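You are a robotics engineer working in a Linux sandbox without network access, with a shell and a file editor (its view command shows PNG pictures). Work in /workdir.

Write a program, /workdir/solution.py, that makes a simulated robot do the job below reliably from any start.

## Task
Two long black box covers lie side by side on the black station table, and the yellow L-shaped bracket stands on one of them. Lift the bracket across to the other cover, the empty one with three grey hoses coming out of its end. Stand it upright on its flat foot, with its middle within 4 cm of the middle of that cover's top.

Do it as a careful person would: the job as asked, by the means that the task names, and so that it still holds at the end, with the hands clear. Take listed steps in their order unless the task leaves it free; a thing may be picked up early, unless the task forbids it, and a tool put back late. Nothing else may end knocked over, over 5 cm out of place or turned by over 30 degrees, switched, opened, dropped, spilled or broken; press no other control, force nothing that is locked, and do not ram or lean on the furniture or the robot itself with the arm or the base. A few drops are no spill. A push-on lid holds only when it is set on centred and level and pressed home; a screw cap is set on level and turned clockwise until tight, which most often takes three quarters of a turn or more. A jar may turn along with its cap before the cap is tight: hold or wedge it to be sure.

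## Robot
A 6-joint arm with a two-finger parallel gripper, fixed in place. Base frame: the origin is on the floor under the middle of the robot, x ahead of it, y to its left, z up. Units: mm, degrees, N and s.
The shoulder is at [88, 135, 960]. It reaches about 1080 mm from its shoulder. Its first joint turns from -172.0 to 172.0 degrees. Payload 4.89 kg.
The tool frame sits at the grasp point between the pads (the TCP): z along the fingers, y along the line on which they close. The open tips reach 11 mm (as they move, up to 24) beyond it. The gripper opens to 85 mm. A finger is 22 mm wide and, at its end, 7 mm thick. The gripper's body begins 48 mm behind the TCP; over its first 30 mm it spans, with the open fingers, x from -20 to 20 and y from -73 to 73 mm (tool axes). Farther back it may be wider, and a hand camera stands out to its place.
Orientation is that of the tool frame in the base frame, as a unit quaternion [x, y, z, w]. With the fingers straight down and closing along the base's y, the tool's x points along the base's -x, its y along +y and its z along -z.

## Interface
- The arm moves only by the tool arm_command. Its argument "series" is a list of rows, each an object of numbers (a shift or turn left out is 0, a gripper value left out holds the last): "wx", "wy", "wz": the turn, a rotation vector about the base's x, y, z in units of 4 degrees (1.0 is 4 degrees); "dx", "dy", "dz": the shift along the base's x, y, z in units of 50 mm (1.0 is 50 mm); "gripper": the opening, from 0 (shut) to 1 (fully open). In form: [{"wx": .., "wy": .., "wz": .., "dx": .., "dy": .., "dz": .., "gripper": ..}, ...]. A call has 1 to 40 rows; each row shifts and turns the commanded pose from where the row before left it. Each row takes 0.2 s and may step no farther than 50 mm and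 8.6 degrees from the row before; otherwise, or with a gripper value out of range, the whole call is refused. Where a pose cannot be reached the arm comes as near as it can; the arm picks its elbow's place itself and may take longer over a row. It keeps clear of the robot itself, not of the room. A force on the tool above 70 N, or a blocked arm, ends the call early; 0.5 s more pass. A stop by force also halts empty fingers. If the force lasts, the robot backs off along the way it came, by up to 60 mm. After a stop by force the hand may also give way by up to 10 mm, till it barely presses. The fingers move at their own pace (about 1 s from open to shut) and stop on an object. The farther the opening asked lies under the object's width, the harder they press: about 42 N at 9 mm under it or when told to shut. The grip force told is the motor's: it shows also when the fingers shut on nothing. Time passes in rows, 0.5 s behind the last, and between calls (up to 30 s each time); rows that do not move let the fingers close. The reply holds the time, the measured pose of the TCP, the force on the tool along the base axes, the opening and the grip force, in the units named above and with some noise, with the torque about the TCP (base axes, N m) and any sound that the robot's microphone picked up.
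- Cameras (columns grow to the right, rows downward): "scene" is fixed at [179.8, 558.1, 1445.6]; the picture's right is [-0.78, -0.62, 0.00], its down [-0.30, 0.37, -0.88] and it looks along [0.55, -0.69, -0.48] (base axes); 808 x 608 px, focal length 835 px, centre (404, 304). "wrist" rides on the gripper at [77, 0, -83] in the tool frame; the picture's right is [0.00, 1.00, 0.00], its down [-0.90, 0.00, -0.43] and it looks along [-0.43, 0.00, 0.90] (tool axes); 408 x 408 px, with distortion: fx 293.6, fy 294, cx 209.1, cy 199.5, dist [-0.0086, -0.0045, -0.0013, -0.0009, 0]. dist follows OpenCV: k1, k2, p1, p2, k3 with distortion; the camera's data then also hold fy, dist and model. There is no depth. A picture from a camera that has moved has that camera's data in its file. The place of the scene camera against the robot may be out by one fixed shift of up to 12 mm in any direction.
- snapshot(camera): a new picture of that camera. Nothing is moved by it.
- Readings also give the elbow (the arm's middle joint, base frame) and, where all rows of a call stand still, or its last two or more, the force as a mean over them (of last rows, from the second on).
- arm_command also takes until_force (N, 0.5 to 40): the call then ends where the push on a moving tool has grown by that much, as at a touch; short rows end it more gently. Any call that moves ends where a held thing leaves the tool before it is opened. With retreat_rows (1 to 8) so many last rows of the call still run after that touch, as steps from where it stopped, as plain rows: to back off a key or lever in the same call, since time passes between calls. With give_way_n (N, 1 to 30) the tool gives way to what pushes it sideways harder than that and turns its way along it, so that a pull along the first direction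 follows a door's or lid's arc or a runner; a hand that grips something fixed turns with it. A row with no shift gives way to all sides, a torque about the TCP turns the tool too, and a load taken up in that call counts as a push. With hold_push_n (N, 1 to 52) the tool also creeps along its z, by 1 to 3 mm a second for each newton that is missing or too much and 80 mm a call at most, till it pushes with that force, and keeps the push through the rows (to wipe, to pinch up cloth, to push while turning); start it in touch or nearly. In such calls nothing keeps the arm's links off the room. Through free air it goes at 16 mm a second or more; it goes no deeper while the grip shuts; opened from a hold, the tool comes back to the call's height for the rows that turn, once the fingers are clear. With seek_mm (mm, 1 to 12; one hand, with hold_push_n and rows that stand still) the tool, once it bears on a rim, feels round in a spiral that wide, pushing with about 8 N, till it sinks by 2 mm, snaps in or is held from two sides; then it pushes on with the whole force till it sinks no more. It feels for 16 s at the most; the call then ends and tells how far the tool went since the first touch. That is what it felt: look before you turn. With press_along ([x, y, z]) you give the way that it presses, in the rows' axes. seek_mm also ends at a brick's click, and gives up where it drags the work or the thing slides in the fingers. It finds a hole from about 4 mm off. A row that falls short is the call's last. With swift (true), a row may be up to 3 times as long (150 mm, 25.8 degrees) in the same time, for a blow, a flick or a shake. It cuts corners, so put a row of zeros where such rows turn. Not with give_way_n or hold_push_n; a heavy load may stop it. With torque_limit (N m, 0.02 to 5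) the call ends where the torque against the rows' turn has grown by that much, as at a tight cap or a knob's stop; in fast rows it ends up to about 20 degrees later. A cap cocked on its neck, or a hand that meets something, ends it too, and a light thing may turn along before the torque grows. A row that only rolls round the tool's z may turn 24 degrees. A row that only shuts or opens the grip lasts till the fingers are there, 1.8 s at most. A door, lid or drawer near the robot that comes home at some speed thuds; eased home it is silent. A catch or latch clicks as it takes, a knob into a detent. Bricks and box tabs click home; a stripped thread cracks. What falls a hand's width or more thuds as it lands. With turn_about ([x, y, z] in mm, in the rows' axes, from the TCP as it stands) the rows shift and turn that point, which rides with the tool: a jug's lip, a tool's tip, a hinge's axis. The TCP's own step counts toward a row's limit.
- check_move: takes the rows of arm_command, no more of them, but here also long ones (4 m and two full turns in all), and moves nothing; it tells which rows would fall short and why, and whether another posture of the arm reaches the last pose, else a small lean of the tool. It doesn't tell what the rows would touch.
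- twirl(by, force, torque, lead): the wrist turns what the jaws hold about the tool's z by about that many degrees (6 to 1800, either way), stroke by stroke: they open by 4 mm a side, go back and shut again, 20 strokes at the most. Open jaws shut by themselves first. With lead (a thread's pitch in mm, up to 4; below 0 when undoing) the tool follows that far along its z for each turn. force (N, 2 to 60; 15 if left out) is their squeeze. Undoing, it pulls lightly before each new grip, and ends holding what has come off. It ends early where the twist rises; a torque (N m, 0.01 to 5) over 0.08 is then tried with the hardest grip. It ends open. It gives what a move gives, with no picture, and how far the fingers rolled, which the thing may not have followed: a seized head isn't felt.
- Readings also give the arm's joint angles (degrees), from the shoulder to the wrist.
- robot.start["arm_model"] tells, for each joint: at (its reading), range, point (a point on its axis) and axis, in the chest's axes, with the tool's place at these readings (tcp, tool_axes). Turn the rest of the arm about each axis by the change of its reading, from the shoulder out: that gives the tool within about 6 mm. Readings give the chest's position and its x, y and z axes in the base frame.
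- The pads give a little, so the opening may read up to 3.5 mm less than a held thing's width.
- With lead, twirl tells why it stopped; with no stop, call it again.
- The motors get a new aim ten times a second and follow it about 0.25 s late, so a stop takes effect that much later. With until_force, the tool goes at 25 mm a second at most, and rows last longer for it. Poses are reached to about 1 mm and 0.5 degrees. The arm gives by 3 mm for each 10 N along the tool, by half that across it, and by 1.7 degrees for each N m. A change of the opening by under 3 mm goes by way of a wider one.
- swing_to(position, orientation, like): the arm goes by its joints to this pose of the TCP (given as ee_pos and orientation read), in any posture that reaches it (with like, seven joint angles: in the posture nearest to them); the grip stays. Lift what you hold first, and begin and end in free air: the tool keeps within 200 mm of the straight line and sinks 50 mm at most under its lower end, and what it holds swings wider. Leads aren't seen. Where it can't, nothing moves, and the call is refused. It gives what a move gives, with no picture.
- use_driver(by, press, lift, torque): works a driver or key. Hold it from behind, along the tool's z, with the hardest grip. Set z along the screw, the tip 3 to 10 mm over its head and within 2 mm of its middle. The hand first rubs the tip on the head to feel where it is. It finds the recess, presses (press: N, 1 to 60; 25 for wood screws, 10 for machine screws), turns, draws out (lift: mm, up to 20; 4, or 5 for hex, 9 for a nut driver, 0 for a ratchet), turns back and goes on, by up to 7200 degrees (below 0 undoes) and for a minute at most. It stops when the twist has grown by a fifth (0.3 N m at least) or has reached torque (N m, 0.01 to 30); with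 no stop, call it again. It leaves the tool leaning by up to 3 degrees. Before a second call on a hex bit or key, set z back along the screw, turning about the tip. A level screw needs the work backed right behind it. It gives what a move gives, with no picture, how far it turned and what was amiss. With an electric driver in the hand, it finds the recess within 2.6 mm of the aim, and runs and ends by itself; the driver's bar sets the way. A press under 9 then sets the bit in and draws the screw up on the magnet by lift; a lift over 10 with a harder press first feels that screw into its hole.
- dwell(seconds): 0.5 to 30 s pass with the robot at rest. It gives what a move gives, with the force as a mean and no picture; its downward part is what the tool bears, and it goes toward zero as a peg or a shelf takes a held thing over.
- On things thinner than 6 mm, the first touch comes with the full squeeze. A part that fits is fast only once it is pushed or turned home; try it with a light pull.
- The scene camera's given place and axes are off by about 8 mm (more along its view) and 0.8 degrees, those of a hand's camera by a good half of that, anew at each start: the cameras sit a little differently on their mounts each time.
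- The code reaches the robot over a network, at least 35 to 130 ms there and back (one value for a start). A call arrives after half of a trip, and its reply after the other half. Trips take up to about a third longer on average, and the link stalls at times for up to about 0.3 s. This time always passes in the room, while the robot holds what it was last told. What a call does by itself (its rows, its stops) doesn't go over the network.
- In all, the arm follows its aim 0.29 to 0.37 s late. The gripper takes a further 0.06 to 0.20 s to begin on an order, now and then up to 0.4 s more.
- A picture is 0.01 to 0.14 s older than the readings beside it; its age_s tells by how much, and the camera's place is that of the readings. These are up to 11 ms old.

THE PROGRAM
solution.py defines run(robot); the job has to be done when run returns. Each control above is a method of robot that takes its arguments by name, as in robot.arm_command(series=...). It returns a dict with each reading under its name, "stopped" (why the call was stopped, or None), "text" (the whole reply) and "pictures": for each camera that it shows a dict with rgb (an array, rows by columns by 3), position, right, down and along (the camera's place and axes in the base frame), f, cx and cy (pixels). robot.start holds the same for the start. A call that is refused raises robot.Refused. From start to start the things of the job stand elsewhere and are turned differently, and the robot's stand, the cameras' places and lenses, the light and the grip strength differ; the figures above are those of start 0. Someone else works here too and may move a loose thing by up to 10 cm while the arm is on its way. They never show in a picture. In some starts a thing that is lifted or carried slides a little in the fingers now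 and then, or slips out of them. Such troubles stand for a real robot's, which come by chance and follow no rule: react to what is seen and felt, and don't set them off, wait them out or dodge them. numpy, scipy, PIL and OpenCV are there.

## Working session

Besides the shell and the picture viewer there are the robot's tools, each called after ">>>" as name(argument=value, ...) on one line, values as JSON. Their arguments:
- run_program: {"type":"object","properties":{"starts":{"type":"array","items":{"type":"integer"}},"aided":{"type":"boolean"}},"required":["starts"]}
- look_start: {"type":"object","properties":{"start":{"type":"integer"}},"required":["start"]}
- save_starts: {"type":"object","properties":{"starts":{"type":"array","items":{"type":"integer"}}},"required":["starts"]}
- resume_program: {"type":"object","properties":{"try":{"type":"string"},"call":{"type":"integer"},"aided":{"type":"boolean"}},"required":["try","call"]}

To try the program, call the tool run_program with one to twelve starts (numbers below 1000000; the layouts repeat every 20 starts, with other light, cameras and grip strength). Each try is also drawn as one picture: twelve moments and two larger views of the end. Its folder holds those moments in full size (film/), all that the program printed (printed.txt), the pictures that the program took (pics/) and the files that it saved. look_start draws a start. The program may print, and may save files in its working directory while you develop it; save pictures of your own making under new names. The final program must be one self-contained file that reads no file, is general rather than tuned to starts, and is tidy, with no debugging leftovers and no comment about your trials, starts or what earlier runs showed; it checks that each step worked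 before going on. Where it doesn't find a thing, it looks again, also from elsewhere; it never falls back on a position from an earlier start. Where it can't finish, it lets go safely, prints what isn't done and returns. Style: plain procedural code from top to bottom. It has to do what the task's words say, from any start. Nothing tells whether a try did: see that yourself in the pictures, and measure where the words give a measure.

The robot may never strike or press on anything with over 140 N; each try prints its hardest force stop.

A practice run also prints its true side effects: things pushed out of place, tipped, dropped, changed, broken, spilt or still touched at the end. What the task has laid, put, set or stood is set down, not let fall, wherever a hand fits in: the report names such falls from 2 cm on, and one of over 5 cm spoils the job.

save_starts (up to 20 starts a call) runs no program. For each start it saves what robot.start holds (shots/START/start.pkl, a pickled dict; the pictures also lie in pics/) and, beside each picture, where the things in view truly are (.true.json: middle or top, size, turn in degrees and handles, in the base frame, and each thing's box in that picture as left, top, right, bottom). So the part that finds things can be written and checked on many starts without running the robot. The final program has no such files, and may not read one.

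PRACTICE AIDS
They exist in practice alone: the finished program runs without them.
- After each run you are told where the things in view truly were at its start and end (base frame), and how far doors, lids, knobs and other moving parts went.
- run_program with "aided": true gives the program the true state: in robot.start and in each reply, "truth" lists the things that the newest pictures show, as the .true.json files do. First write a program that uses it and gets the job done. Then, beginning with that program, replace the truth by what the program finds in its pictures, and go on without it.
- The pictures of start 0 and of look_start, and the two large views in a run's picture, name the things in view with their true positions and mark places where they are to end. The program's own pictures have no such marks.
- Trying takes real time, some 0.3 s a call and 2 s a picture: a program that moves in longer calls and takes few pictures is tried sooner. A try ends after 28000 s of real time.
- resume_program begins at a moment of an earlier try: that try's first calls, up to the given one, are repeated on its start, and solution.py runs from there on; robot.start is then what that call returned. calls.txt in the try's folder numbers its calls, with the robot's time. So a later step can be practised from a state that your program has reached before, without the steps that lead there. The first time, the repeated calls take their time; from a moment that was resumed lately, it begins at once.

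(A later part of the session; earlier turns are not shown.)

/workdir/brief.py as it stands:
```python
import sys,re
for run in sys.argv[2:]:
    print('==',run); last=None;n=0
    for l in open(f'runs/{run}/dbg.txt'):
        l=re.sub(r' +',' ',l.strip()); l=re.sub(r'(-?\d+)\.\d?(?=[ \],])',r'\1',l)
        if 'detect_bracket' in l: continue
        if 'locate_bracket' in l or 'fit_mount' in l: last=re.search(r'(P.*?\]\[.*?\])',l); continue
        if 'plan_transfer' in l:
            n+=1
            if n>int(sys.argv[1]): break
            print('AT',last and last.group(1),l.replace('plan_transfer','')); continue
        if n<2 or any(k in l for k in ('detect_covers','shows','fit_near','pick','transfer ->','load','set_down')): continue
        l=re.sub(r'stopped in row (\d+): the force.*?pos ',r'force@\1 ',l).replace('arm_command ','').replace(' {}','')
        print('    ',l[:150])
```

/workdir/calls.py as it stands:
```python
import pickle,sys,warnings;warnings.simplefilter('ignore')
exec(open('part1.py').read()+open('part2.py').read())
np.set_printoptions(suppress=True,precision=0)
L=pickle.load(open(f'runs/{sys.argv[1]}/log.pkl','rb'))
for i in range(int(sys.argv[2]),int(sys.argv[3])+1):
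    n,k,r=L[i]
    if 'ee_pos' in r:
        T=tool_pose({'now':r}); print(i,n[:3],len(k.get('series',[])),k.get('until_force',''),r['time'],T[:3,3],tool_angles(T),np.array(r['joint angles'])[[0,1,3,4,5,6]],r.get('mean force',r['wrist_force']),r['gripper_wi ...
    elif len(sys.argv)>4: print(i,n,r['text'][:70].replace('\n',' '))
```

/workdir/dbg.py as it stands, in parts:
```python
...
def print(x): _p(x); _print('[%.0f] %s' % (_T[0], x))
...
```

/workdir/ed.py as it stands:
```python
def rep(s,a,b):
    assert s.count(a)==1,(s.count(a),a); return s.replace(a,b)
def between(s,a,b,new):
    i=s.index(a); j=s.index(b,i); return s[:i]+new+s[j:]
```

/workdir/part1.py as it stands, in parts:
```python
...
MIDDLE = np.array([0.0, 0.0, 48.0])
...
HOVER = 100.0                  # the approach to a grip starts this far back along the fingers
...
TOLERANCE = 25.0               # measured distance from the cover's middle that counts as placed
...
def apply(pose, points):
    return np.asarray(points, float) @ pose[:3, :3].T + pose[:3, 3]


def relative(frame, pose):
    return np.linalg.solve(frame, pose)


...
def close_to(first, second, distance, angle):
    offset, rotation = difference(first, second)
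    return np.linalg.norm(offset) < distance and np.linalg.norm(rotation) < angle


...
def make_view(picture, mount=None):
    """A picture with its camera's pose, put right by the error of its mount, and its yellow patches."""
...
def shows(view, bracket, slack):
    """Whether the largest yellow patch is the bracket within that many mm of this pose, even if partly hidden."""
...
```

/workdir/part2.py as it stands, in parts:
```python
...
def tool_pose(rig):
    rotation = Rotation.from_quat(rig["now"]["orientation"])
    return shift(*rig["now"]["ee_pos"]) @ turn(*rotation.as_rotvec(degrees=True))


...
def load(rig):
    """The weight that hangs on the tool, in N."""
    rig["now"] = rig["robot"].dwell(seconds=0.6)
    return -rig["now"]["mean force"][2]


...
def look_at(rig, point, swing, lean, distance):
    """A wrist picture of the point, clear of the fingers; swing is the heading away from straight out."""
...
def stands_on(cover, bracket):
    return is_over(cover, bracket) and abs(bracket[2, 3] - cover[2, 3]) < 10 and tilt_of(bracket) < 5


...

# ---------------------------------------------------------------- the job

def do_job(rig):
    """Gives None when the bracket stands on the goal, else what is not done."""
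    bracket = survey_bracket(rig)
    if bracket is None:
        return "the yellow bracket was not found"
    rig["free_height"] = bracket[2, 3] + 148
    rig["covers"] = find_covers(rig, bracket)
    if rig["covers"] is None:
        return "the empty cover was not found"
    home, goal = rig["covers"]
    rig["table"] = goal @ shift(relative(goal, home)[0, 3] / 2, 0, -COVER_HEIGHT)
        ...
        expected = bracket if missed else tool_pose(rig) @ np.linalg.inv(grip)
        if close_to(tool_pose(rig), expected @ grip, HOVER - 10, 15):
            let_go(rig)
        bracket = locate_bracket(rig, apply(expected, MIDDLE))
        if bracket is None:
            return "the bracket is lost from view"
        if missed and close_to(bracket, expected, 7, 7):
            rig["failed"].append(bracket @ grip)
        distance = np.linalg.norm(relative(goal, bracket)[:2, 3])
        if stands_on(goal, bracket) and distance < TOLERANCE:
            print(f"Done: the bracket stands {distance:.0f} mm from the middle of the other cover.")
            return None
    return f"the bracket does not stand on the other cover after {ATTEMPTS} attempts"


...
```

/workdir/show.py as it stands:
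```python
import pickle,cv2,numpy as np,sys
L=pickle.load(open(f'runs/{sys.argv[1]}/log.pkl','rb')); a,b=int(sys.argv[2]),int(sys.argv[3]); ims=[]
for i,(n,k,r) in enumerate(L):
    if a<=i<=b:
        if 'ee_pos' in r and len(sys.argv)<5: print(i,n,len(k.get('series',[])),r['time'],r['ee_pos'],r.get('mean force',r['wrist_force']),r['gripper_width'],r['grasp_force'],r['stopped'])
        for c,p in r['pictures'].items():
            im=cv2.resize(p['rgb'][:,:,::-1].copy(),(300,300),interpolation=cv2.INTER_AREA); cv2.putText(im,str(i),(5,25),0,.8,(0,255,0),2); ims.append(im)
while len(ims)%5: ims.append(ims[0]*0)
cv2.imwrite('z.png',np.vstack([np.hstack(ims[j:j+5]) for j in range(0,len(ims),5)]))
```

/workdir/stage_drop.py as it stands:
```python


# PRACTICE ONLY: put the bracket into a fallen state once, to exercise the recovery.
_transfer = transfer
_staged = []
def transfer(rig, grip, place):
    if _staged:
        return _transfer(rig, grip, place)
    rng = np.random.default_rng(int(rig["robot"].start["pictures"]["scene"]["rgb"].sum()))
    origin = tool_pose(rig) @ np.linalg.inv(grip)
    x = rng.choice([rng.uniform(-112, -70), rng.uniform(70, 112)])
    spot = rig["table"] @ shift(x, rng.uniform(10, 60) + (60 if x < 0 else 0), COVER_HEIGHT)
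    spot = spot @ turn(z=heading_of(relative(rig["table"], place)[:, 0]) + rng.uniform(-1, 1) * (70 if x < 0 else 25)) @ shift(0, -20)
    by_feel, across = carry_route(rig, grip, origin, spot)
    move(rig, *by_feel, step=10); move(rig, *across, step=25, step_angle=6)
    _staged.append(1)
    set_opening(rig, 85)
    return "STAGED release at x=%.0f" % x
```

```bash
cd /workdir && rm stage_drop.py && cat part1.py part2.py dbg.py > solution.py && python calls.py 008_start6 20 52 && cut -c1-170 runs/008_start6/dbg.txt | tail -22 && python calls.py 008_start12 20 38 && python show.py 008_start6 16 52 q
```

```text
25 arm 3  27.3 [ 689.  -34. 1151.] [-3. 15. -0.] [-14.  28.  52.  65.  93. -11.] [0.07, -0.21, 0.14] 52.4  
26 arm 10  30.0 [ 599.   74. 1032.] [ 19. -25.  -0.] [-12.  -3. 119. 137.  77. -29.] [0.24, 0.42, 0.2] 52.4  
29 arm 3  33.2 [ 599.   74. 1032.] [ 19. -25.  -0.] [-12.  -3. 119. 137.  77. -29.] [0.01, -0.12, -0.21] 85.1  
32 arm 11  36.4 [ 795.  -30. 1149.] [-2. -4.  0.] [-13.  31.  50.  85.  89. -11.] [0.51, 0.1, 0.43] 85.1  
35 arm 15  41.7 [ 638.   40. 1173.] [60. -0. -0.] [-10.  10.  75.  85.  90. -70.] [-0.04, 0.27, -0.06] 85.1  
44 arm 3  45.1 [ 638.   40. 1173.] [60. -0. -0.] [-10.  10.  75.  85.  90. -70.] [0.08, 0.09, -0.02] 52.5  
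45 arm 10  47.9 [ 586.   -3. 1032.] [ 13. -25.   0.] [-22.  -6. 121. 136.  76. -33.] [-0.12, -0.39, 0.04] 52.5  
47 arm 9 6 50.6 [599.   2. 999.] [ 14. -25.   0.] [-21.  -1. 122. 142.  76. -32.] [-0.25, 0.01, 0.3] 52.5  
49 arm 16 6 54.7 [628.   8. 940.] [ 14. -25.   0.] [-19.   8. 123. 153.  77. -30.] [0.16, 0.03, -0.19] 52.5  
51 arm 3  57.0 [628.   8. 940.] [ 14. -25.   0.] [-19.   8. 123. 153.  77. -30.] [-0.47, 0.23, 0.89] 21.1  
52 arm 2  58.2 [628.   8. 940.] [ 14. -25.  -0.] [-19.   8. 123. 153.  77. -30.] [-0.78, -0.04, 1.72] 21.1  
  [0.0] detect_bracket -> (0.98, P[637.9  61.7 868.4][19.2  0.1 -0.1], .)
  [4.8] detect_bracket -> (0.99, P[648.9  60.8 884.7][19.3  0.1  0.1], .)
  [10.2] detect_bracket -> (0.99, P[651.   60.2 886. ][19.2  0.1  0. ], .)
  [13.8] detect_bracket -> (1.00, P[649.2  58.8 884.9][19.2  0.   0.1], .)
  [13.8] fit_mount -> (0.98, P[650.3  59.4 880.4][19.1  0.   0. ], P[ 1.6 -2.7  4.7][ 0.2 -0.2 -0.3])
  [13.8] detect_covers -> (P[1038.3  -36.6  880.4][0. 0. 0.], P[656.3 -40.6 880.4][0. 0. 0.])
  [18.8] detect_covers -> (P[1039.3  -30.6  880.4][0. 0. 0.])
  [23.3] detect_covers -> (P[654.3 -34.6 880.4][0. 0. 0.])
  [23.3] plan_transfer -> (P[-3.4 31.  59.4][180.  25. 180.], P[1039.3  -30.6  880.4][0. 0. 0.])
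  [30.0] shows -> False
  [30.0] pick -> the bracket does not show where it was
Looking again: the bracket does not show where it was.
  [30.0] detect_bracket -> (0.47, P[631.6   0.3 901.5][-8.  -2.7  6.7], .)
  [36.4] detect_bracket -> (0.00, None, .)
  [41.7] detect_bracket -> (1.00, P[637.  -21.  880.7][13.6  0.   0.1], .)
  [41.7] locate_bracket -> P[637.  -21.  880.7][13.6  0.   0.1]
  [41.7] plan_transfer -> (P[-3.4 31.  59.4][180.  25. 180.], P[1039.3  -30.6  880.4][0. 0. 0.])
  [47.9] shows -> True
  [50.6] shows -> True
  [54.7] shows -> True
  [57.0] pick -> None
21 arm 3  25.3 [ 431.  374. 1152.] [41. 15. -0.] [32. 12. 73. 70. 92. -9.] [-0.14, -0.05, -0.02] 52.1  
22 arm 8  27.7 [ 292.  422. 1031.] [ 46. -15.  -0.] [ 45.  -8. 120. 126.  90.  -2.] [0.08, 0.69, -0.32] 52.1  
30 arm 3  31.6 [ 292.  422. 1031.] [ 46. -15.  -0.] [ 45.  -8. 120. 126.  90.  -2.] [-0.05, 0.05, 0.03] 52.1  
31 arm 5  33.4 [ 361.  414. 1028.] [ 30. -15.   0.] [ 40.  -3. 116. 127.  92.  10.] [0.35, -0.09, 0.12] 52.1  
33 arm 9 6 36.2 [369. 419. 999.] [ 30. -15.   0.] [ 40.  -0. 117. 132.  92.  10.] [-0.02, 0.47, -0.03] 52.1  
35 arm 16 6 40.4 [386. 428. 932.] [ 30. -15.  -0.] [ 39.   7. 120. 143.  92.   9.] [0.63, -0.15, 0.58] 52.1  
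37 arm 3  42.6 [386. 427. 933.] [ 30. -15.  -0.] [ 39.   7. 121. 143.  92.   9.] [-1.11, 0.22, 1.97] 21.9  
38 arm 2  43.8 [386. 427. 933.] [ 30. -15.  -0.] [ 39.   7. 121. 143.  92.   9.] [-0.79, -0.78, 3.72] 21.9  
```

View /workdir/z.png

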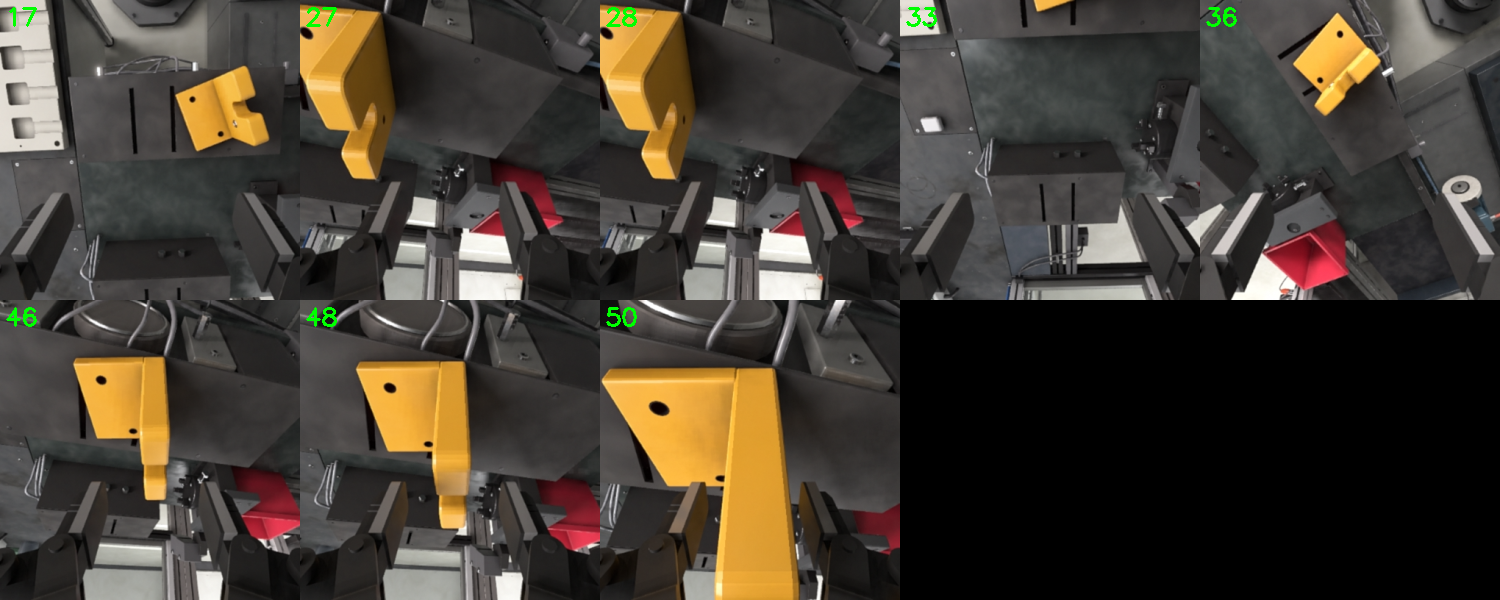

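```bash
cd /workdir && cat > t5.py <<'E'
import pickle,glob,warnings;warnings.simplefilter('ignore')
exec(open('part1.py').read()+open('part2.py').read())
for f in sorted(glob.glob('runs/00[457]_*/log.pkl')):
    L=pickle.load(open(f,'rb')); out=[]
    for i,(n,k,r) in enumerate(L):
        for c,p in r['pictures'].items():
            v=make_view(p); a=[int(cv2.contourArea(q)) for q in v['patches']]
            if len(a)>1 and a[1]>0.25*a[0]: out.append((i,c[0],a[:3]))
    if out: print(f[5:-8],out[:6])
E
python t5.py
```

```text
004_start6 [(0, 'w', [479, 415])]
004_start8 [(0, 'w', [2407, 886, 741])]
005_start15 [(78, 'w', [15479, 6021]), (80, 'w', [19636, 8044]), (82, 'w', [34250, 8627])]
005_start18 [(145, 's', [466, 403]), (149, 's', [466, 403]), (152, 's', [465, 406]), (155, 's', [467, 405])]
005_start43 [(0, 'w', [621, 514])]
007_start8 [(0, 'w', [2407, 886, 740])]
```

```bash
cd /workdir && python - <<'E'
from ed import *
s=open('part2.py').read()
s=rep(s,'''# ---------------------------------------------------------------- the job

''','''# ---------------------------------------------------------------- the job

def placed(rig, bracket):
    """Whether the bracket stands on the goal's middle, and is still seen there with the hand well clear."""
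    goal = rig["covers"][1]
    if not (stands_on(goal, bracket) and close_to(goal, bracket, TOLERANCE, np.inf)):
        return False
    view = look_at(rig, apply(bracket, MIDDLE), 0, 25, 400)
    return shows(view, bracket, 10) and not close_to(tool_pose(rig), bracket, 2 * HOVER, np.inf)


''')
s=rep(s,'''        distance = np.linalg.norm(relative(goal, bracket)[:2, 3])
        if stands_on(goal, bracket) and distance < TOLERANCE:
''','''        if not trouble and placed(rig, bracket):
            distance = np.linalg.norm(relative(goal, bracket)[:2, 3])
''')
open('part2.py','w').write(s)
E
cat part1.py part2.py dbg.py > solution.py; python -m pyflakes solution.py 2>&1 | head; awk 'length>120{print FILENAME": "FNR": "length}' part1.py part2.py
```

```text
python3.13: No module named pyflakes
```

>>> run_program(starts=[100,101,102,103,104,105,106,107,108,109,110,111])

```text
start 100: the program ran to its end; ended at 64 s after 48 calls; force stops 0; side effects: none; picture: runs/009_start100/film.png
truly, at the start (base frame, mm): yellow bracket middle [569.0, 107.0, 928.0], turned 102.0 degrees; right black cover top [990.0, -30.0, 880.0], turned 0.0 degrees
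truly, at the end (base frame, mm): yellow bracket middle [989.0, -31.0, 928.0], turned 180.0 degrees; right black cover top [990.0, -30.0, 880.0], turned 0.0 degrees; top chuck jaw middle [880.0, 151.0, 849.0], slid to 0.0 (shut 0.0, open 12.0); left chuck jaw middle [854.0, 151.0, 804.0], slid to 0.0 (shut 0.0, open 12.0); right chuck jaw middle [907.0, 151.0, 804.0], slid to 0.0 (shut 0.0, open 12.0)
truly, parts that move: top chuck jaw slides from 0 (shut) to 12 (open) mm: 0 at the start, 0 to 0 on the way, 0 at the end; left chuck jaw slides from 0 (shut) to 12 (open) mm: 0 at the start, 0 to 0 on the way, 0 at the end; right chuck jaw slides from 0 (shut) to 12 (open) mm: 0 at the start, 0 to 0 on the way, 0 at the end
[64] Done: the bracket stands 3 mm from the middle of the other cover.

start 101: the program ran to its end; ended at 74 s after 61 calls; force stops 0; side effects: none; picture: runs/009_start101/film.png
truly, at the start (base frame, mm): yellow bracket middle [498.0, -310.0, 928.0], turned -93.0 degrees; right black cover top [643.0, -686.0, 880.0], turned -45.0 degrees; parts pallet middle [33.0, -568.0, 765.0], turned -45.0 degrees
truly, at the end (base frame, mm): yellow bracket middle [643.0, -686.0, 928.0], turned -46.0 degrees; right black cover top [643.0, -686.0, 880.0], turned -45.0 degrees; top chuck jaw middle [694.0, -480.0, 849.0], slid to 0.0 (shut 0.0, open 12.0); left chuck jaw middle [675.0, -462.0, 804.0], slid to 0.0 (shut 0.0, open 12.0); right chuck jaw middle [713.0, -499.0, 804.0], slid to 0.0 (shut 0.0, open 12.0)
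truly, parts that move: top chuck jaw slides from 0 (shut) to 12 (open) mm: 0 at the start, 0 to 0 on the way, 0 at the end; left chuck jaw slides from 0 (shut) to 12 (open) mm: 0 at the start, 0 to 0 on the way, 0 at the end; right chuck jaw slides from 0 (shut) to 12 (open) mm: 0 at the start, 0 to 0 on the way, 0 at the end
[31] Looking again: the bracket does not show where it was.
[74] Done: the bracket stands 2 mm from the middle of the other cover.

start 102: the program ran to its end; ended at 64 s after 46 calls; force stops 0; side effects: none; picture: runs/009_start102/film.png
truly, at the start (base frame, mm): yellow bracket middle [630.0, 126.0, 928.0], turned 13.0 degrees; right black cover top [990.0, 20.0, 880.0], turned 0.0 degrees; brass spigot middle [403.0, -360.0, 783.0], turned 0.0 degrees; steel spigot middle [331.0, -360.0, 783.0], turned 0.0 degrees; brass spigot middle [475.0, -360.0, 783.0], turned 0.0 degrees; steel spigot middle [403.0, -428.0, 783.0], turned 0.0 degrees; steel spigot middle [331.0, -428.0, 783.0], turned 0.0 degrees; hand brush middle [241.0, -470.0, 789.0], turned 90.0 degrees; parts pallet middle [475.0, -328.0, 765.0], turned 0.0 degrees; steel spigot middle [475.0, -428.0, 783.0], turned 0.0 degrees
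truly, at the end (base frame, mm): yellow bracket middle [991.0, 21.0, 928.0], turned -1.0 degrees; right black cover top [990.0, 20.0, 880.0], turned 0.0 degrees; top chuck jaw middle [880.0, 201.0, 849.0], slid to 0.0 (shut 0.0, open 12.0); left chuck jaw middle [854.0, 201.0, 804.0], slid to 0.0 (shut 0.0, open 12.0); right chuck jaw middle [907.0, 201.0, 804.0], slid to 0.0 (shut 0.0, open 12.0)
truly, parts that move: top chuck jaw slides from 0 (shut) to 12 (open) mm: 0 at the start, 0 to 0 on the way, 0 at the end; left chuck jaw slides from 0 (shut) to 12 (open) mm: 0 at the start, 0 to 0 on the way, 0 at the end; right chuck jaw slides from 0 (shut) to 12 (open) mm: 0 at the start, 0 to 0 on the way, 0 at the end
[64] Done: the bracket stands 1 mm from the middle of the other cover.

start 103: the program ran to its end; ended at 68 s after 56 calls; force stops 0; side effects: none; picture: runs/009_start103/film.png
truly, at the start (base frame, mm): yellow bracket middle [668.0, 136.0, 928.0], turned 114.0 degrees; right black cover top [1040.0, 20.0, 880.0], turned 0.0 degrees
truly, at the end (base frame, mm): yellow bracket middle [1040.0, 19.0, 928.0], turned -180.0 degrees; right black cover top [1040.0, 20.0, 880.0], turned 0.0 degrees; top chuck jaw middle [930.0, 201.0, 849.0], slid to 0.0 (shut 0.0, open 12.0); left chuck jaw middle [904.0, 201.0, 804.0], slid to 0.0 (shut 0.0, open 12.0); right chuck jaw middle [957.0, 201.0, 804.0], slid to 0.0 (shut 0.0, open 12.0)
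truly, parts that move: top chuck jaw slides from 0 (shut) to 12 (open) mm: 0 at the start, 0 to 0 on the way, 0 at the end; left chuck jaw slides from 0 (shut) to 12 (open) mm: 0 at the start, 0 to 0 on the way, 0 at the end; right chuck jaw slides from 0 (shut) to 12 (open) mm: 0 at the start, 0 to 0 on the way, 0 at the end
[68] Done: the bracket stands 1 mm from the middle of the other cover.

start 104: the program ran to its end; ended at 66 s after 48 calls; force stops 0; side effects: none; picture: runs/009_start104/film.png
truly, at the start (base frame, mm): yellow bracket middle [581.0, 89.0, 928.0], turned -86.0 degrees; right black cover top [990.0, -30.0, 880.0], turned 0.0 degrees
truly, at the end (base frame, mm): yellow bracket middle [992.0, -33.0, 928.0], turned 1.0 degrees; right black cover top [990.0, -30.0, 880.0], turned 0.0 degrees; top chuck jaw middle [880.0, 151.0, 849.0], slid to 0.0 (shut 0.0, open 12.0); left chuck jaw middle [854.0, 151.0, 804.0], slid to 0.0 (shut 0.0, open 12.0); right chuck jaw middle [907.0, 151.0, 804.0], slid to 0.0 (shut 0.0, open 12.0)
truly, parts that move: top chuck jaw slides from 0 (shut) to 12 (open) mm: 0 at the start, 0 to 0 on the way, 0 at the end; left chuck jaw slides from 0 (shut) to 12 (open) mm: 0 at the start, 0 to 0 on the way, 0 at the end; right chuck jaw slides from 0 (shut) to 12 (open) mm: 0 at the start, 0 to 0 on the way, 0 at the end
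[66] Done: the bracket stands 1 mm from the middle of the other cover.

start 105: the program ran to its end; ended at 115 s after 81 calls; force stops 0; side effects: none; picture: runs/009_start105/film.png
truly, at the start (base frame, mm): yellow bracket middle [453.0, -312.0, 928.0], turned -180.0 degrees; right black cover top [643.0, -686.0, 880.0], turned -45.0 degrees; brass spigot middle [11.0, -590.0, 783.0], turned -45.0 degrees; parts pallet middle [33.0, -568.0, 765.0], turned -45.0 degrees; steel spigot middle [-37.0, -639.0, 783.0], turned -45.0 degrees; brass spigot middle [-40.0, -540.0, 783.0], turned -45.0 degrees; steel spigot middle [-88.0, -588.0, 783.0], turned -45.0 degrees
truly, at the end (base frame, mm): yellow bracket middle [644.0, -686.0, 928.0], turned -45.0 degrees; right black cover top [643.0, -686.0, 880.0], turned -45.0 degrees; top chuck jaw middle [694.0, -480.0, 849.0], slid to 0.0 (shut 0.0, open 12.0); left chuck jaw middle [675.0, -462.0, 804.0], slid to 0.0 (shut 0.0, open 12.0); right chuck jaw middle [713.0, -499.0, 804.0], slid to 0.0 (shut 0.0, open 12.0)
truly, parts that move: top chuck jaw slides from 0 (shut) to 12 (open) mm: 0 at the start, 0 to 0 on the way, 0 at the end; left chuck jaw slides from 0 (shut) to 12 (open) mm: 0 at the start, 0 to 0 on the way, 0 at the end; right chuck jaw slides from 0 (shut) to 12 (open) mm: 0 at the start, 0 to 0 on the way, 0 at the end
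[43] Looking again: the bracket slipped out of the fingers on the way.
[115] Done: the bracket stands 1 mm from the middle of the other cover.

start 106: the program ran to its end; ended at 69 s after 50 calls; force stops 0; side effects: none; picture: runs/009_start106/film.png
truly, at the start (base frame, mm): yellow bracket middle [652.0, 60.0, 928.0], turned 19.0 degrees; right black cover top [1040.0, -30.0, 880.0], turned 0.0 degrees
truly, at the end (base frame, mm): yellow bracket middle [1039.0, -31.0, 928.0], turned 0.0 degrees; right black cover top [1040.0, -30.0, 880.0], turned 0.0 degrees; top chuck jaw middle [930.0, 151.0, 849.0], slid to 0.0 (shut 0.0, open 12.0); left chuck jaw middle [904.0, 151.0, 804.0], slid to 0.0 (shut 0.0, open 12.0); right chuck jaw middle [957.0, 151.0, 804.0], slid to 0.0 (shut 0.0, open 12.0)
truly, parts that move: top chuck jaw slides from 0 (shut) to 12 (open) mm: 0 at the start, 0 to 0 on the way, 0 at the end; left chuck jaw slides from 0 (shut) to 12 (open) mm: 0 at the start, 0 to 0 on the way, 0 at the end; right chuck jaw slides from 0 (shut) to 12 (open) mm: 0 at the start, 0 to 0 on the way, 0 at the end
[69] Done: the bracket stands 1 mm from the middle of the other cover.

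start 107: the program ran to its end; ended at 109 s after 108 calls; force stops 0; side effects: none; picture: runs/009_start107/film.png
truly, at the start (base frame, mm): yellow bracket middle [644.0, 98.0, 928.0], turned -123.0 degrees; right black cover top [1040.0, -30.0, 880.0], turned 0.0 degrees
truly, at the end (base frame, mm): yellow bracket middle [1035.0, -31.0, 928.0], turned 179.0 degrees; right black cover top [1040.0, -30.0, 880.0], turned 0.0 degrees; top chuck jaw middle [930.0, 151.0, 849.0], slid to 0.0 (shut 0.0, open 12.0); left chuck jaw middle [904.0, 151.0, 804.0], slid to 0.0 (shut 0.0, open 12.0); right chuck jaw middle [957.0, 151.0, 804.0], slid to 0.0 (shut 0.0, open 12.0)
truly, parts that move: top chuck jaw slides from 0 (shut) to 12 (open) mm: 0 at the start, 0 to 0 on the way, 0 at the end; left chuck jaw slides from 0 (shut) to 12 (open) mm: 0 at the start, 0 to 0 on the way, 0 at the end; right chuck jaw slides from 0 (shut) to 12 (open) mm: 0 at the start, 0 to 0 on the way, 0 at the end
[30] Looking again: the bracket does not show where it was.
[61] Looking again: the fingers do not bear the bracket after the lift.
[109] Done: the bracket stands 4 mm from the middle of the other cover.

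start 108: the program ran to its end; ended at 321 s after 176 calls; force stops 0; side effects: none; picture: runs/009_start108/film.png
truly, at the start (base frame, mm): yellow bracket middle [597.0, 88.0, 928.0], turned 27.0 degrees; right black cover top [990.0, -30.0, 880.0], turned 0.0 degrees; steel spigot middle [331.0, -410.0, 783.0], turned 0.0 degrees; brass spigot middle [403.0, -410.0, 783.0], turned 0.0 degrees; hand brush middle [241.0, -520.0, 789.0], turned 90.0 degrees; steel spigot middle [331.0, -478.0, 783.0], turned 0.0 degrees; brass spigot middle [475.0, -410.0, 783.0], turned 0.0 degrees; steel spigot middle [403.0, -478.0, 783.0], turned 0.0 degrees; parts pallet middle [475.0, -378.0, 765.0], turned 0.0 degrees; steel spigot middle [475.0, -478.0, 783.0], turned 0.0 degrees
truly, at the end (base frame, mm): yellow bracket middle [988.0, -30.0, 928.0], turned 180.0 degrees; right black cover top [990.0, -30.0, 880.0], turned 0.0 degrees; top chuck jaw middle [880.0, 151.0, 849.0], slid to 0.0 (shut 0.0, open 12.0); left chuck jaw middle [854.0, 151.0, 804.0], slid to 0.0 (shut 0.0, open 12.0); right chuck jaw middle [907.0, 151.0, 804.0], slid to 0.0 (shut 0.0, open 12.0)
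truly, parts that move: top chuck jaw slides from 0 (shut) to 12 (open) mm: 0 at the start, 0 to 0 on the way, 0 at the end; left chuck jaw slides from 0 (shut) to 12 (open) mm: 0 at the start, 0 to 0 on the way, 0 at the end; right chuck jaw slides from 0 (shut) to 12 (open) mm: 0 at the start, 0 to 0 on the way, 0 at the end
[43] Looking again: the bracket slipped out of the fingers on the way.
[136] Looking again: the bracket does not show where it was.
[321] Done: the bracket stands 3 mm from the middle of the other cover.

start 109: the program ran to its end; ended at 488 s after 264 calls; force stops 0; side effects: none; picture: runs/009_start109/film.png
truly, at the start (base frame, mm): yellow bracket middle [657.0, 122.0, 928.0], turned 143.0 degrees; right black cover top [1040.0, -30.0, 880.0], turned 0.0 degrees
truly, at the end (base frame, mm): yellow bracket middle [1041.0, -31.0, 928.0], turned -1.0 degrees; right black cover top [1040.0, -30.0, 880.0], turned 0.0 degrees; top chuck jaw middle [930.0, 151.0, 849.0], slid to 0.0 (shut 0.0, open 12.0); left chuck jaw middle [904.0, 151.0, 804.0], slid to 0.0 (shut 0.0, open 12.0); right chuck jaw middle [957.0, 151.0, 804.0], slid to 0.0 (shut 0.0, open 12.0)
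truly, parts that move: top chuck jaw slides from 0 (shut) to 12 (open) mm: 0 at the start, 0 to 0 on the way, 0 at the end; left chuck jaw slides from 0 (shut) to 12 (open) mm: 0 at the start, 0 to 0 on the way, 0 at the end; right chuck jaw slides from 0 (shut) to 12 (open) mm: 0 at the start, 0 to 0 on the way, 0 at the end
[98] Looking again: the fingers do not bear the bracket after the lift.
[157] Looking again: the bracket moved in the fingers and was put back down.
[201] Looking again: the fingers do not bear the bracket after the lift.
[250] Looking again: the lift was stopped.
[360] Looking again: the fingers do not bear the bracket after the lift.
[407] Looking again: the lift was stopped.
[488] Done: the bracket stands 1 mm from the middle of the other cover.

start 110: the program ran to its end; ended at 67 s after 50 calls; force stops 0; side effects: none; picture: runs/009_start110/film.png
truly, at the start (base frame, mm): yellow bracket middle [635.0, 101.0, 928.0], turned -71.0 degrees; right black cover top [990.0, -30.0, 880.0], turned 0.0 degrees
truly, at the end (base frame, mm): yellow bracket middle [990.0, -31.0, 928.0], turned 2.0 degrees; right black cover top [990.0, -30.0, 880.0], turned 0.0 degrees; top chuck jaw middle [880.0, 151.0, 849.0], slid to 0.0 (shut 0.0, open 12.0); left chuck jaw middle [854.0, 151.0, 804.0], slid to 0.0 (shut 0.0, open 12.0); right chuck jaw middle [907.0, 151.0, 804.0], slid to 0.0 (shut 0.0, open 12.0)
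truly, parts that move: top chuck jaw slides from 0 (shut) to 12 (open) mm: 0 at the start, 0 to 0 on the way, 0 at the end; left chuck jaw slides from 0 (shut) to 12 (open) mm: 0 at the start, 0 to 0 on the way, 0 at the end; right chuck jaw slides from 0 (shut) to 12 (open) mm: 0 at the start, 0 to 0 on the way, 0 at the end
[67] Done: the bracket stands 1 mm from the middle of the other cover.

start 111: the program ran to its end; ended at 71 s after 48 calls; force stops 0; side effects: none; picture: runs/009_start111/film.png
truly, at the start (base frame, mm): yellow bracket middle [644.0, 138.0, 928.0], turned -87.0 degrees; right black cover top [990.0, -30.0, 880.0], turned 0.0 degrees; brass spigot middle [475.0, -410.0, 783.0], turned 0.0 degrees; parts pallet middle [475.0, -378.0, 765.0], turned 0.0 degrees; brass spigot middle [403.0, -410.0, 783.0], turned 0.0 degrees; steel spigot middle [475.0, -478.0, 783.0], turned 0.0 degrees; steel spigot middle [403.0, -478.0, 783.0], turned 0.0 degrees
truly, at the end (base frame, mm): yellow bracket middle [990.0, -34.0, 928.0], turned 180.0 degrees; right black cover top [990.0, -30.0, 880.0], turned 0.0 degrees; top chuck jaw middle [880.0, 151.0, 849.0], slid to 0.0 (shut 0.0, open 12.0); left chuck jaw middle [854.0, 151.0, 804.0], slid to 0.0 (shut 0.0, open 12.0); right chuck jaw middle [907.0, 151.0, 804.0], slid to 0.0 (shut 0.0, open 12.0)
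truly, parts that move: top chuck jaw slides from 0 (shut) to 12 (open) mm: 0 at the start, 0 to 0 on the way, 0 at the end; left chuck jaw slides from 0 (shut) to 12 (open) mm: 0 at the start, 0 to 0 on the way, 0 at the end; right chuck jaw slides from 0 (shut) to 12 (open) mm: 0 at the start, 0 to 0 on the way, 0 at the end
[71] Done: the bracket stands 3 mm from the middle of the other cover.
```

```bash
cd /workdir && python brief.py 20 009_start108 009_start109; sed -n 9,26p runs/009_start109/dbg.txt | cut -c1-190
```

```text
== 009_start108
AT P[598 87 880][27 -0 0 ] [21]  -> (P[-0 31 54][180 15 180], P[992 -31 880][0 0 0])
AT P[750 16 788][ 10 -0 -90] [59]  -> (P[ 0 -7 5 ][-165 0 90], P[847 -31 791][ 90 0 -90])
     [94] measure_grip -> P[ 1 -4 5][-165 0 89]
     [98] #65 force@6 [841, -29, 797] w=10 F=[-0, 0, -5]
AT P[847 -30 789][ 89 0 -89] [119]  -> (P[ 10 -16 5][-135 0 90], P[847 -31 800][ 0 -90 0])
     Looking again: the bracket does not show where it was.
AT P[ 824 -107 788][ 85 0 -89] [145]  -> (P[ 10 -16 5][ 45 0 -90], P[847 -31 800][ 0 -90 0])
     [183] measure_grip -> P[ 6 -12 6][ 45 -0 -89]
     [189] #105 force@8 [840, -43, 808] w=10 F=[-0, 0, -3]
AT P[847 -29 800 ][-61 -89 61] [211]  -> (P[ 4 31 52][ 0 -90 0], P[799 16 800][ 90 -90 0])
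     [240] measure_grip -> P[ 3 31 50][-121 -89 121 ]
     [244] #134 force@7 [766, -34, 805] w=21 F=[0, 0, -4]
AT P[797 15 800][ 93 -89 -3] [262]  -> (P[14 31 66][ 0 45 180], P[992 -31 880][180 0 0])
     [292] measure_grip -> P[14 32 64][ -0 45 179 ]
     [299] measure_grip -> P[16 31 64][ -0 45 179]
     [303] #164 force@5 [976, -60, 951] w=20 F=[0, 0, -3]
     Done: the bracket stands 3 mm from the middle of the other cover.
== 009_start109
AT P[655 120 878][141 -0 0 ] [21]  -> (P[ 3 31 59][ 0 25 180], P[1039 -31 878][178 0 0])
AT P[867 -16 797][136 89 11] [67]  -> (P[-4 31 52][180 -90 0], P[844 -72 798][88 90 0])
     Looking again: the fingers do not bear the bracket after the lift.
AT P[841 -58 797][171 89 84] [114]  -> (P[-16 31 61][180 60 180], P[1039 -31 878][-2 0 0])
     [144] measure_grip -> P[-42 29 52][-170 61 -177]
     [148] #95 stopped in row 17: the held thing left the tool; the commanded pose is now the measured on [817, -14, 917] w=0 F=[0, -0, -0] {'heard': 'thud
     Looking again: the bracket moved in the fingers and was put back down.
AT P[855 -42 788][ 45 0 -89] [170]  -> (P[-0 -7 5][180 0 90], P[894 -26 789][ 88 0 -90])
     Looking again: the fingers do not bear the bracket after the lift.
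AT P[892 -27 791][ 86 0 -89] [217]  -> (P[-10 -16 5][135 0 90], P[894 -26 798][178 90 0])
     Looking again: the lift was stopped.
AT P[892 -74 790][ 86 0 -89] [267]  -> (P[ 10 -16 5][-135 0 90], P[894 -26 798][ -2 -90 0])
     [304] measure_grip -> P[ 8 -18 3][-134 1 90]
     [308] #160 force@7 [890, -44, 807] w=10 F=[0, 0, -3]
AT P[895 -32 797][ 76 -89 -80 ] [330]  -> (P[ 4 31 52][ 0 -90 0], P[844 -72 798][-92 -90 0])
     Looking again: the fingers do not bear the bracket after the lift.
AT P[842 -71 798][137 -89 130 ] [375]  -> (P[14 31 66][ 0 45 180], P[846 -24 748][-92 0 0])
     [407] #209 stopped in row 27: the force on the tool changed by as much as was asked; the commanded po [877, -33, 864] w=20 F=[-0, -0, -2]
     Looking again: the lift was stopped.
     [409] #211 force@3 [877, -32, 864] w=20 F=[-0, -1, -5]
AT P[842 -78 750][-92 0 0 ] [430]  -> (P[-3 31 59][180 25 180], P[1039 -31 878][-2 0 0])
     [462] measure_grip -> P[-3 33 61][-178 24 -179]
     [467] measure_grip -> P[-1 31 61][-178 25 -179]
     [472] #254 force@8 [1040, 0, 940] w=21 F=[-0, 0, -4]
     Done: the bracket stands 1 mm from the middle of the other cover.
  [21.9] plan_transfer -> (P[ 3.4 31.  59.4][  0.  25. 180.], P[1039.7  -31.4  878.6][178.   0.   0.])
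  [29.0] shows -> True
  [31.6] shows -> True
  [35.4] shows -> True
  [37.6] pick -> None
  [40.5] load -> 6.23
  [40.5] fit_near -> (0.95, P[656.1 119.3 922.8][141.    0.1  -0.4])
  [40.5] shows -> True
  [40.5] measure_grip -> P[ 5.6 30.  60.4][   0.6   24.7 -179.5]
  [45.7] fit_near -> (0.89, P[965.7 -21.2 903.8][-169.6  -29.5   -7.4])
  [45.7] measure_grip -> P[ 5.6 30.  60.4][   0.6   24.7 -179.5]
  [47.2] #45 arm_command stopped in row 3: the force on the tool changed by as much as was asked; the commanded pos [1034.5, -63.0, 984.4] w=20.0 F=[-1.4, 0.7, 0.8] {}
  [48.5] #46 arm_command stopped in row 4: the force on the tool changed by as much as was asked; the commanded pos [1034.9, -63.0, 984.3] w=20.0 F=[-0.5, 0.3, 0.7] {}
  [49.7] load -> -0.15
  [49.7] set_down -> True
  [49.7] transfer -> None
  [50.9] load -> 0.26
  [55.0] detect_bracket -> (0.00, None, .)
```

View /workdir/runs/009_start109/film.png

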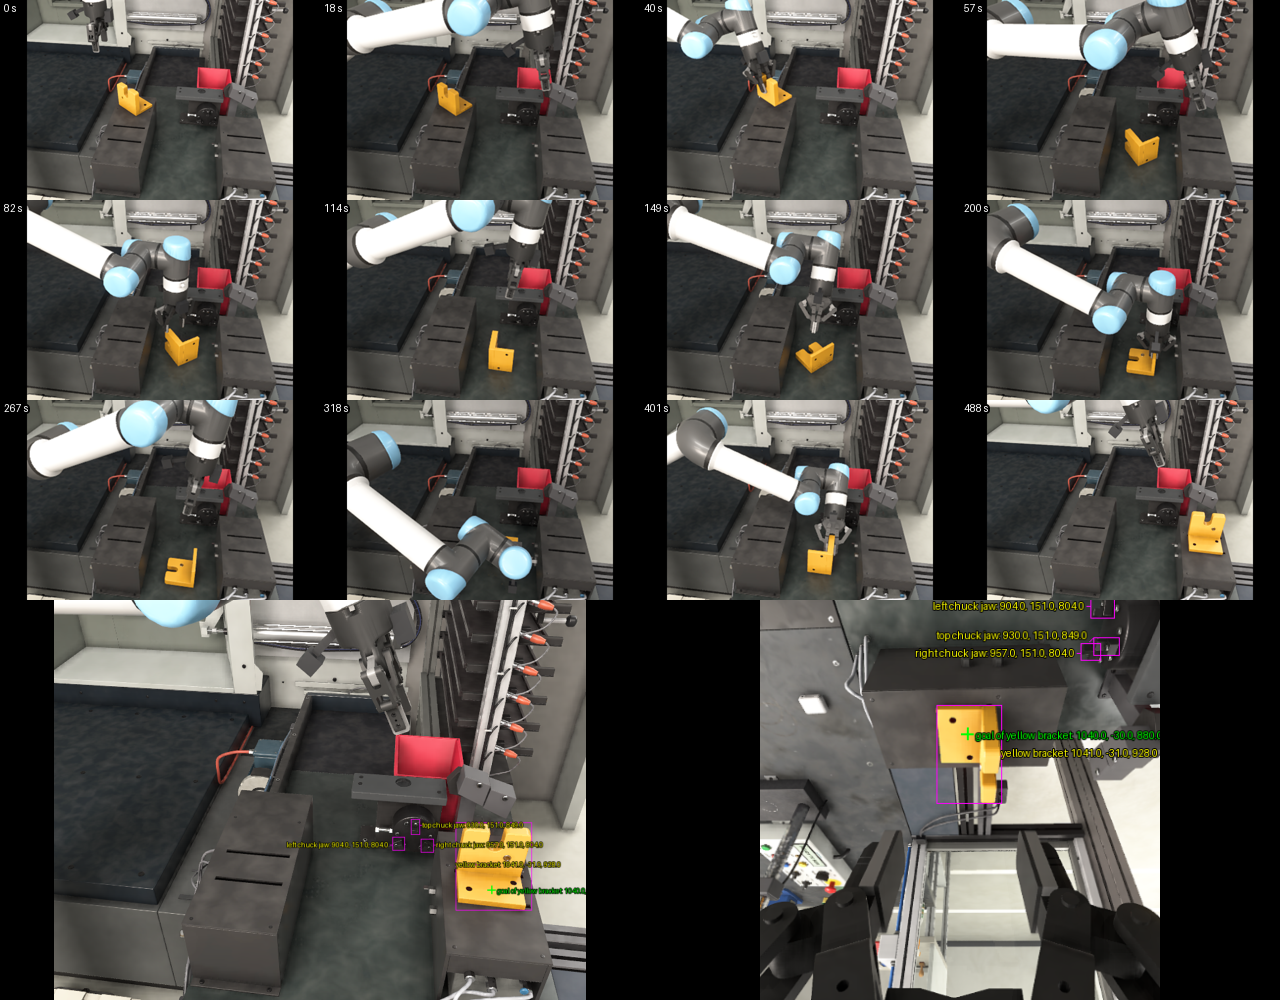

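```bash
cd /workdir && python calls.py 009_start109 36 52; python show.py 009_start109 34 60 q; cp z.png z2.png; python calls.py 009_start109 66 72;python calls.py 009_start109 88 98; python calls.py 009_start109 110 116;  python calls.py 009_start109 132 140; python calls.py 009_start109 182 188;python calls.py 009_start109 207 216; python calls.py 009_start108 66 88
```

```text
36 arm 15 6 35.4 [633.  99. 939.] [-39. -25.   0.] [  3.  14. 115. 148. 106.  39.] [-0.27, 0.04, -0.01] 52.2  
38 arm 3  37.6 [632.  99. 939.] [-39. -25.   0.] [  3.  14. 115. 148. 106.  39.] [0.03, 0.44, 0.49] 21.4  
39 arm 5  39.3 [633.  99. 983.] [-38. -25.  -0.] [  3.  10. 112. 141. 106.  39.] [-0.28, -0.15, -5.97] 21.4  
40 dwe 0  40.5 [633.  99. 983.] [-38. -25.  -0.] [  3.  10. 112. 141. 106.  39.] [-0.02, 0.14, -6.23] 21.4  
42 arm 21  45.7 [1035.  -63.  984.] [ -2. -25.   0.] [-13.  64.  24. 112.  85. -10.] [-0.94, 0.84, 0.76] 20.0  
45 arm 9 8 47.2 [1034.  -63.  984.] [ -2. -25.   0.] [-13.  63.  25. 113.  85. -10.] [-1.4, 0.7, 0.8] 20.0 stopped in row 3: the force on the tool  
46 arm 23 8 48.5 [1035.  -63.  984.] [ -2. -25.   0.] [-13.  64.  24. 113.  85. -10.] [-0.5, 0.3, 0.7] 20.0 stopped in row 4: the force on the tool  
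47 dwe 0  49.7 [1035.  -63.  984.] [ -2. -25.   0.] [-13.  64.  24. 113.  85. -10.] [-1.13, 0.27, 0.15] 20.0  
48 dwe 0  50.9 [1035.  -63.  984.] [ -2. -25.   0.] [-13.  64.  24. 113.  85. -10.] [-1.19, 0.12, -0.26] 20.0  
49 arm 3  52.8 [1036.  -63.  984.] [ -2. -25.   0.] [-13.  65.  22. 111.  86. -10.] [-0.41, 0.25, -0.06] 52.3  
50 arm 8  55.0 [ 990.  -62. 1084.] [ -2. -25.   0.] [-13.  53.  30. 107.  85. -10.] [-0.14, -0.13, 0.25] 52.3  
52 arm 3  57.0 [ 990.  -62. 1084.] [ -2. -25.   0.] [-13.  53.  30. 107.  85. -10.] [-0.1, 0.13, -0.32] 85.5  
67 arm 16 6 89.2 [812.   8. 802.] [-54.   1.  -0.] [-10.  47.  75. 121.  89.  44.] [0.01, 0.04, 0.03] 52.6  
69 arm 3  91.2 [812.   8. 802.] [-54.   1.  -0.] [-10.  47.  75. 121.  90.  44.] [0.68, 0.33, 0.02] 21.6  
70 arm 27 20 97.3 [814. -20. 823.] [-92.   0.   0.] [-12.  45.  75. 120.  90.  80.] [-0.27, -1.92, 5.94] 20.2  
71 dwe 0  98.4 [814. -20. 823.] [-92.   0.   0.] [-12.  45.  75. 120.  90.  80.] [-0.49, -1.43, 6.07] 20.2  
72 dwe 0  99.6 [814. -20. 823.] [-92.   0.   0.] [-12.  45.  75. 120.  90.  80.] [-0.34, -1.46, 6.24] 20.2  
89 arm 3  138.2 [814.   4. 815.] [87. 30.  0.] [ -1.  50.  71. 120. 120. -87.] [0.55, 0.44, 0.13] 21.7  
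90 arm 9 20 140.7 [816.  -9. 836.] [87. 30.  0.] [ -2.  49.  70. 118. 120. -88.] [-1.87, 0.58, 2.44] 20.1  
91 arm 10  143.4 [816. -11. 989.] [87. 30.  1.] [ -2.  41.  61. 100. 120. -88.] [-0.22, 0.26, -6.17] 20.1  
92 dwe 0  144.5 [816. -11. 989.] [87. 30.  1.] [ -2.  41.  61. 100. 120. -88.] [-0.07, 0.1, -6.24] 20.1  
95 arm 30 8 148.7 [817. -14. 917.] [90. 29.  5.] [ -2.  45.  63. 103. 119. -89.] [0.4, -0.3, -0.8] 0.0 stopped in row 17: the held thing left t thud
96 arm 33 8 155.9 [816. -15. 828.] [90. 29.  5.] [ -2.  50.  68. 113. 119. -89.] [0.21, -0.03, -0.17] 0.0  
97 dwe 0  157.1 [816. -15. 828.] [90. 29.  5.] [ -2.  50.  68. 113. 119. -89.] [0.12, 0.06, 0.29] 0.0  
98 arm 3  159.2 [816. -15. 827.] [90. 29.  5.] [ -2.  50.  67. 113. 119. -89.] [-0.5, 0.32, 0.08] 52.0  
110 arm 9 6 187.5 [852. -40. 863.] [45.  0.  1.] [-13.  48.  62. 110.  90. -58.] [0.03, -0.02, -0.26] 52.1  
112 arm 16 6 191.5 [851. -38. 795.] [45.  0.  1.] [-12.  52.  66. 117.  90. -58.] [-0.11, 0.04, 0.05] 52.1  
114 arm 3  193.7 [851. -38. 795.] [45. -0.  0.] [-12.  52.  66. 118.  90. -58.] [0.05, -0.71, 0.17] 10.6  
115 arm 26 20 199.6 [890. -26. 818.] [88.  0.  0.] [-11.  56.  54. 110.  90. -99.] [-0.46, -0.24, 2.26] 10.6  
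116 dwe 0  200.8 [890. -26. 818.] [88.  0.  0.] [-11.  56.  54. 110.  90. -99.] [0.12, 0.32, 2.44] 10.6  
132 arm 16 6 240.3 [887. -36. 808.] [ 86. -45.   1.] [ -23.   62.   50.   93.   49. -117.] [-0.14, 0.05, 0.0] 52.1  
134 arm 3  242.5 [887. -37. 808.] [ 86. -45.   0.] [ -23.   62.   50.   93.   49. -117.] [0.75, -0.33, 0.18] 10.9  
135 arm 32 20 249.6 [891. -10. 839.] [88. 46. -0.] [  2.  63.  49. 107. 136. -84.] [-4.45, -2.55, 14.21] 10.9  
136 dwe 0  250.8 [891. -10. 839.] [88. 46. -0.] [  2.  63.  49. 107. 136. -84.] [-4.09, -2.45, 13.92] 10.9  
137 arm 3  253.5 [891. -10. 838.] [88. 46. -0.] [  2.  63.  49. 107. 136. -84.] [0.02, -0.12, -0.53] 52.0  
138 arm 8  255.8 [893.  69. 906.] [88. 45.  0.] [  7.  62.  37.  90. 134. -77.] [-0.09, 0.33, 0.14] 52.0  
140 arm 3  258.8 [893.  69. 906.] [88. 45.  0.] [  7.  62.  37.  90. 134. -77.] [-0.12, -0.03, 0.08] 84.7  
182 arm 16 6 349.9 [846.   1. 802.] [-3. -0. -1.] [-10.  51.  68. 118.  91.  -7.] [-0.47, 0.24, 2.54] 52.0  
184 arm 3  351.9 [846.   1. 802.] [-3.  0. -1.] [-10.  51.  67. 118.  91.  -6.] [-0.15, 0.85, 3.41] 21.6  
185 arm 33 20 359.2 [877. -22. 822.] [-92.   0.  -0.] [-11.  54.  58. 112.  90.  81.] [0.18, 0.97, 3.31] 20.2  
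186 dwe 0  360.4 [877. -22. 822.] [-92.   0.  -0.] [-11.  54.  58. 112.  90.  81.] [0.15, 0.6, 3.05] 20.2  
187 dwe 0  361.6 [877. -22. 822.] [-92.   0.  -0.] [-11.  54.  58. 112.  90.  81.] [0.3, 0.86, 3.28] 20.2  
188 arm 3  363.4 [878. -22. 820.] [-92.  -0.  -0.] [-11.  54.  58. 111.  90.  81.] [0.18, -0.02, 0.6] 52.4  
208 arm 3  401.0 [876.  -6. 814.] [86. 46. -1.] [  2.  62.  53. 110. 135. -82.] [0.86, -0.17, 0.74] 21.4  
209 arm 32 20 407.0 [877. -33. 864.] [ 88. -26.  -1.] [ -19.   53.   55.  101.   65. -109.] [-0.8, -0.6, -2.3] 20.0 stopped in row 27: the force on the tool 
210 dwe 0  408.1 [878. -33. 864.] [ 88. -26.  -1.] [ -19.   53.   55.  101.   66. -109.] [-0.44, -0.27, -2.97] 20.0  
211 arm 40 8 409.4 [878. -33. 865.] [ 88. -26.  -1.] [ -19.   53.   55.  101.   65. -109.] [-0.4, -1.1, -5.0] 20.0 stopped in row 3: the force on the tool  
212 dwe 0  410.6 [878. -33. 865.] [ 88. -26.  -1.] [ -19.   53.   55.  100.   65. -109.] [-0.38, -0.6, -4.55] 20.0  
213 arm 3  411.9 [878. -32. 865.] [ 88. -25.  -1.] [ -19.   53.   55.  101.   66. -109.] [-0.19, 0.94, -1.73] 20.0  
214 dwe 0  413.0 [878. -32. 865.] [ 88. -25.  -1.] [ -19.   53.   55.  101.   66. -109.] [0.0, 1.42, -1.37] 20.0  
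215 arm 3  414.3 [878. -33. 864.] [ 88. -26.  -1.] [ -19.   53.   55.  101.   66. -109.] [0.1, 2.32, 1.95] 20.0  
216 dwe 0  415.5 [878. -33. 864.] [ 88. -26.  -1.] [ -19.   53.   55.  101.   66. -109.] [0.07, 2.07, 2.68] 20.0  
66 dwe 0  99.3 [842. -29. 798.] [90. 15.  1.] [ -7.  52.  68. 120. 105. -97.] [-0.22, 0.29, -5.63] 10.9  
67 arm 3  100.6 [842. -29. 798.] [90. 15.  1.] [ -7.  52.  68. 120. 105. -97.] [-0.36, -0.27, -3.59] 10.9  
68 dwe 0  101.7 [842. -29. 798.] [90. 15.  1.] [ -7.  52.  68. 120. 105. -97.] [0.12, -0.09, -3.32] 10.9  
69 arm 3  103.0 [842. -29. 798.] [90. 15.  1.] [ -7.  52.  68. 121. 105. -97.] [-0.67, -0.51, 1.5] 10.9  
70 dwe 0  104.1 [842. -29. 798.] [90. 15.  1.] [ -7.  52.  68. 121. 105. -97.] [2.0, -0.11, 2.14] 10.9  
71 dwe 0  105.3 [842. -29. 798.] [90. 15.  1.] [ -7.  52.  68. 121. 105. -97.] [2.2, -0.42, 2.72] 10.9  
72 arm 3  108.0 [842. -29. 798.] [90. 15.  1.] [ -7.  52.  68. 120. 105. -97.] [-0.16, -0.06, -0.43] 52.2  
73 arm 8  110.2 [844.   2. 902.] [90. 15.  1.] [ -5.  46.  62. 108. 105. -95.] [-0.28, 0.08, 0.22] 52.2  
75 arm 3  112.8 [844.   2. 902.] [90. 15.  1.] [ -5.  46.  62. 108. 105. -95.] [0.03, -0.06, 0.07] 85.2  
77 arm 30  119.5 [ 811.  -34. 1066.] [-2. 10. -0.] [-12.  44.  38.  72.  92. -10.] [0.38, 0.22, 0.6] 85.2  
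80 arm 3  122.5 [ 811.  -34. 1066.] [-2. 10. -0.] [-12.  44.  38.  72.  92. -10.] [-0.04, 0.09, 0.02] 52.3  
81 arm 27  128.6 [ 845.   52. 1027.] [91. 45.  1.] [  6.  48.  47.  88. 135. -81.] [0.79, 0.51, -0.02] 52.3  
82 arm 28 8 135.6 [842.  50. 876.] [90. 45.  1.] [  6.  54.  59. 105. 134. -81.] [0.0, -0.06, 0.26] 52.3  
85 arm 3  138.7 [842.  50. 876.] [90. 45.  1.] [  6.  54.  59. 105. 134. -81.] [0.14, 0.12, -0.06] 85.1  
87 arm 31  145.6 [ 789. -107. 1065.] [-7. 10.  0.] [-18.  41.  43.  74.  92. -10.] [0.39, 0.17, 0.41] 85.1  
```

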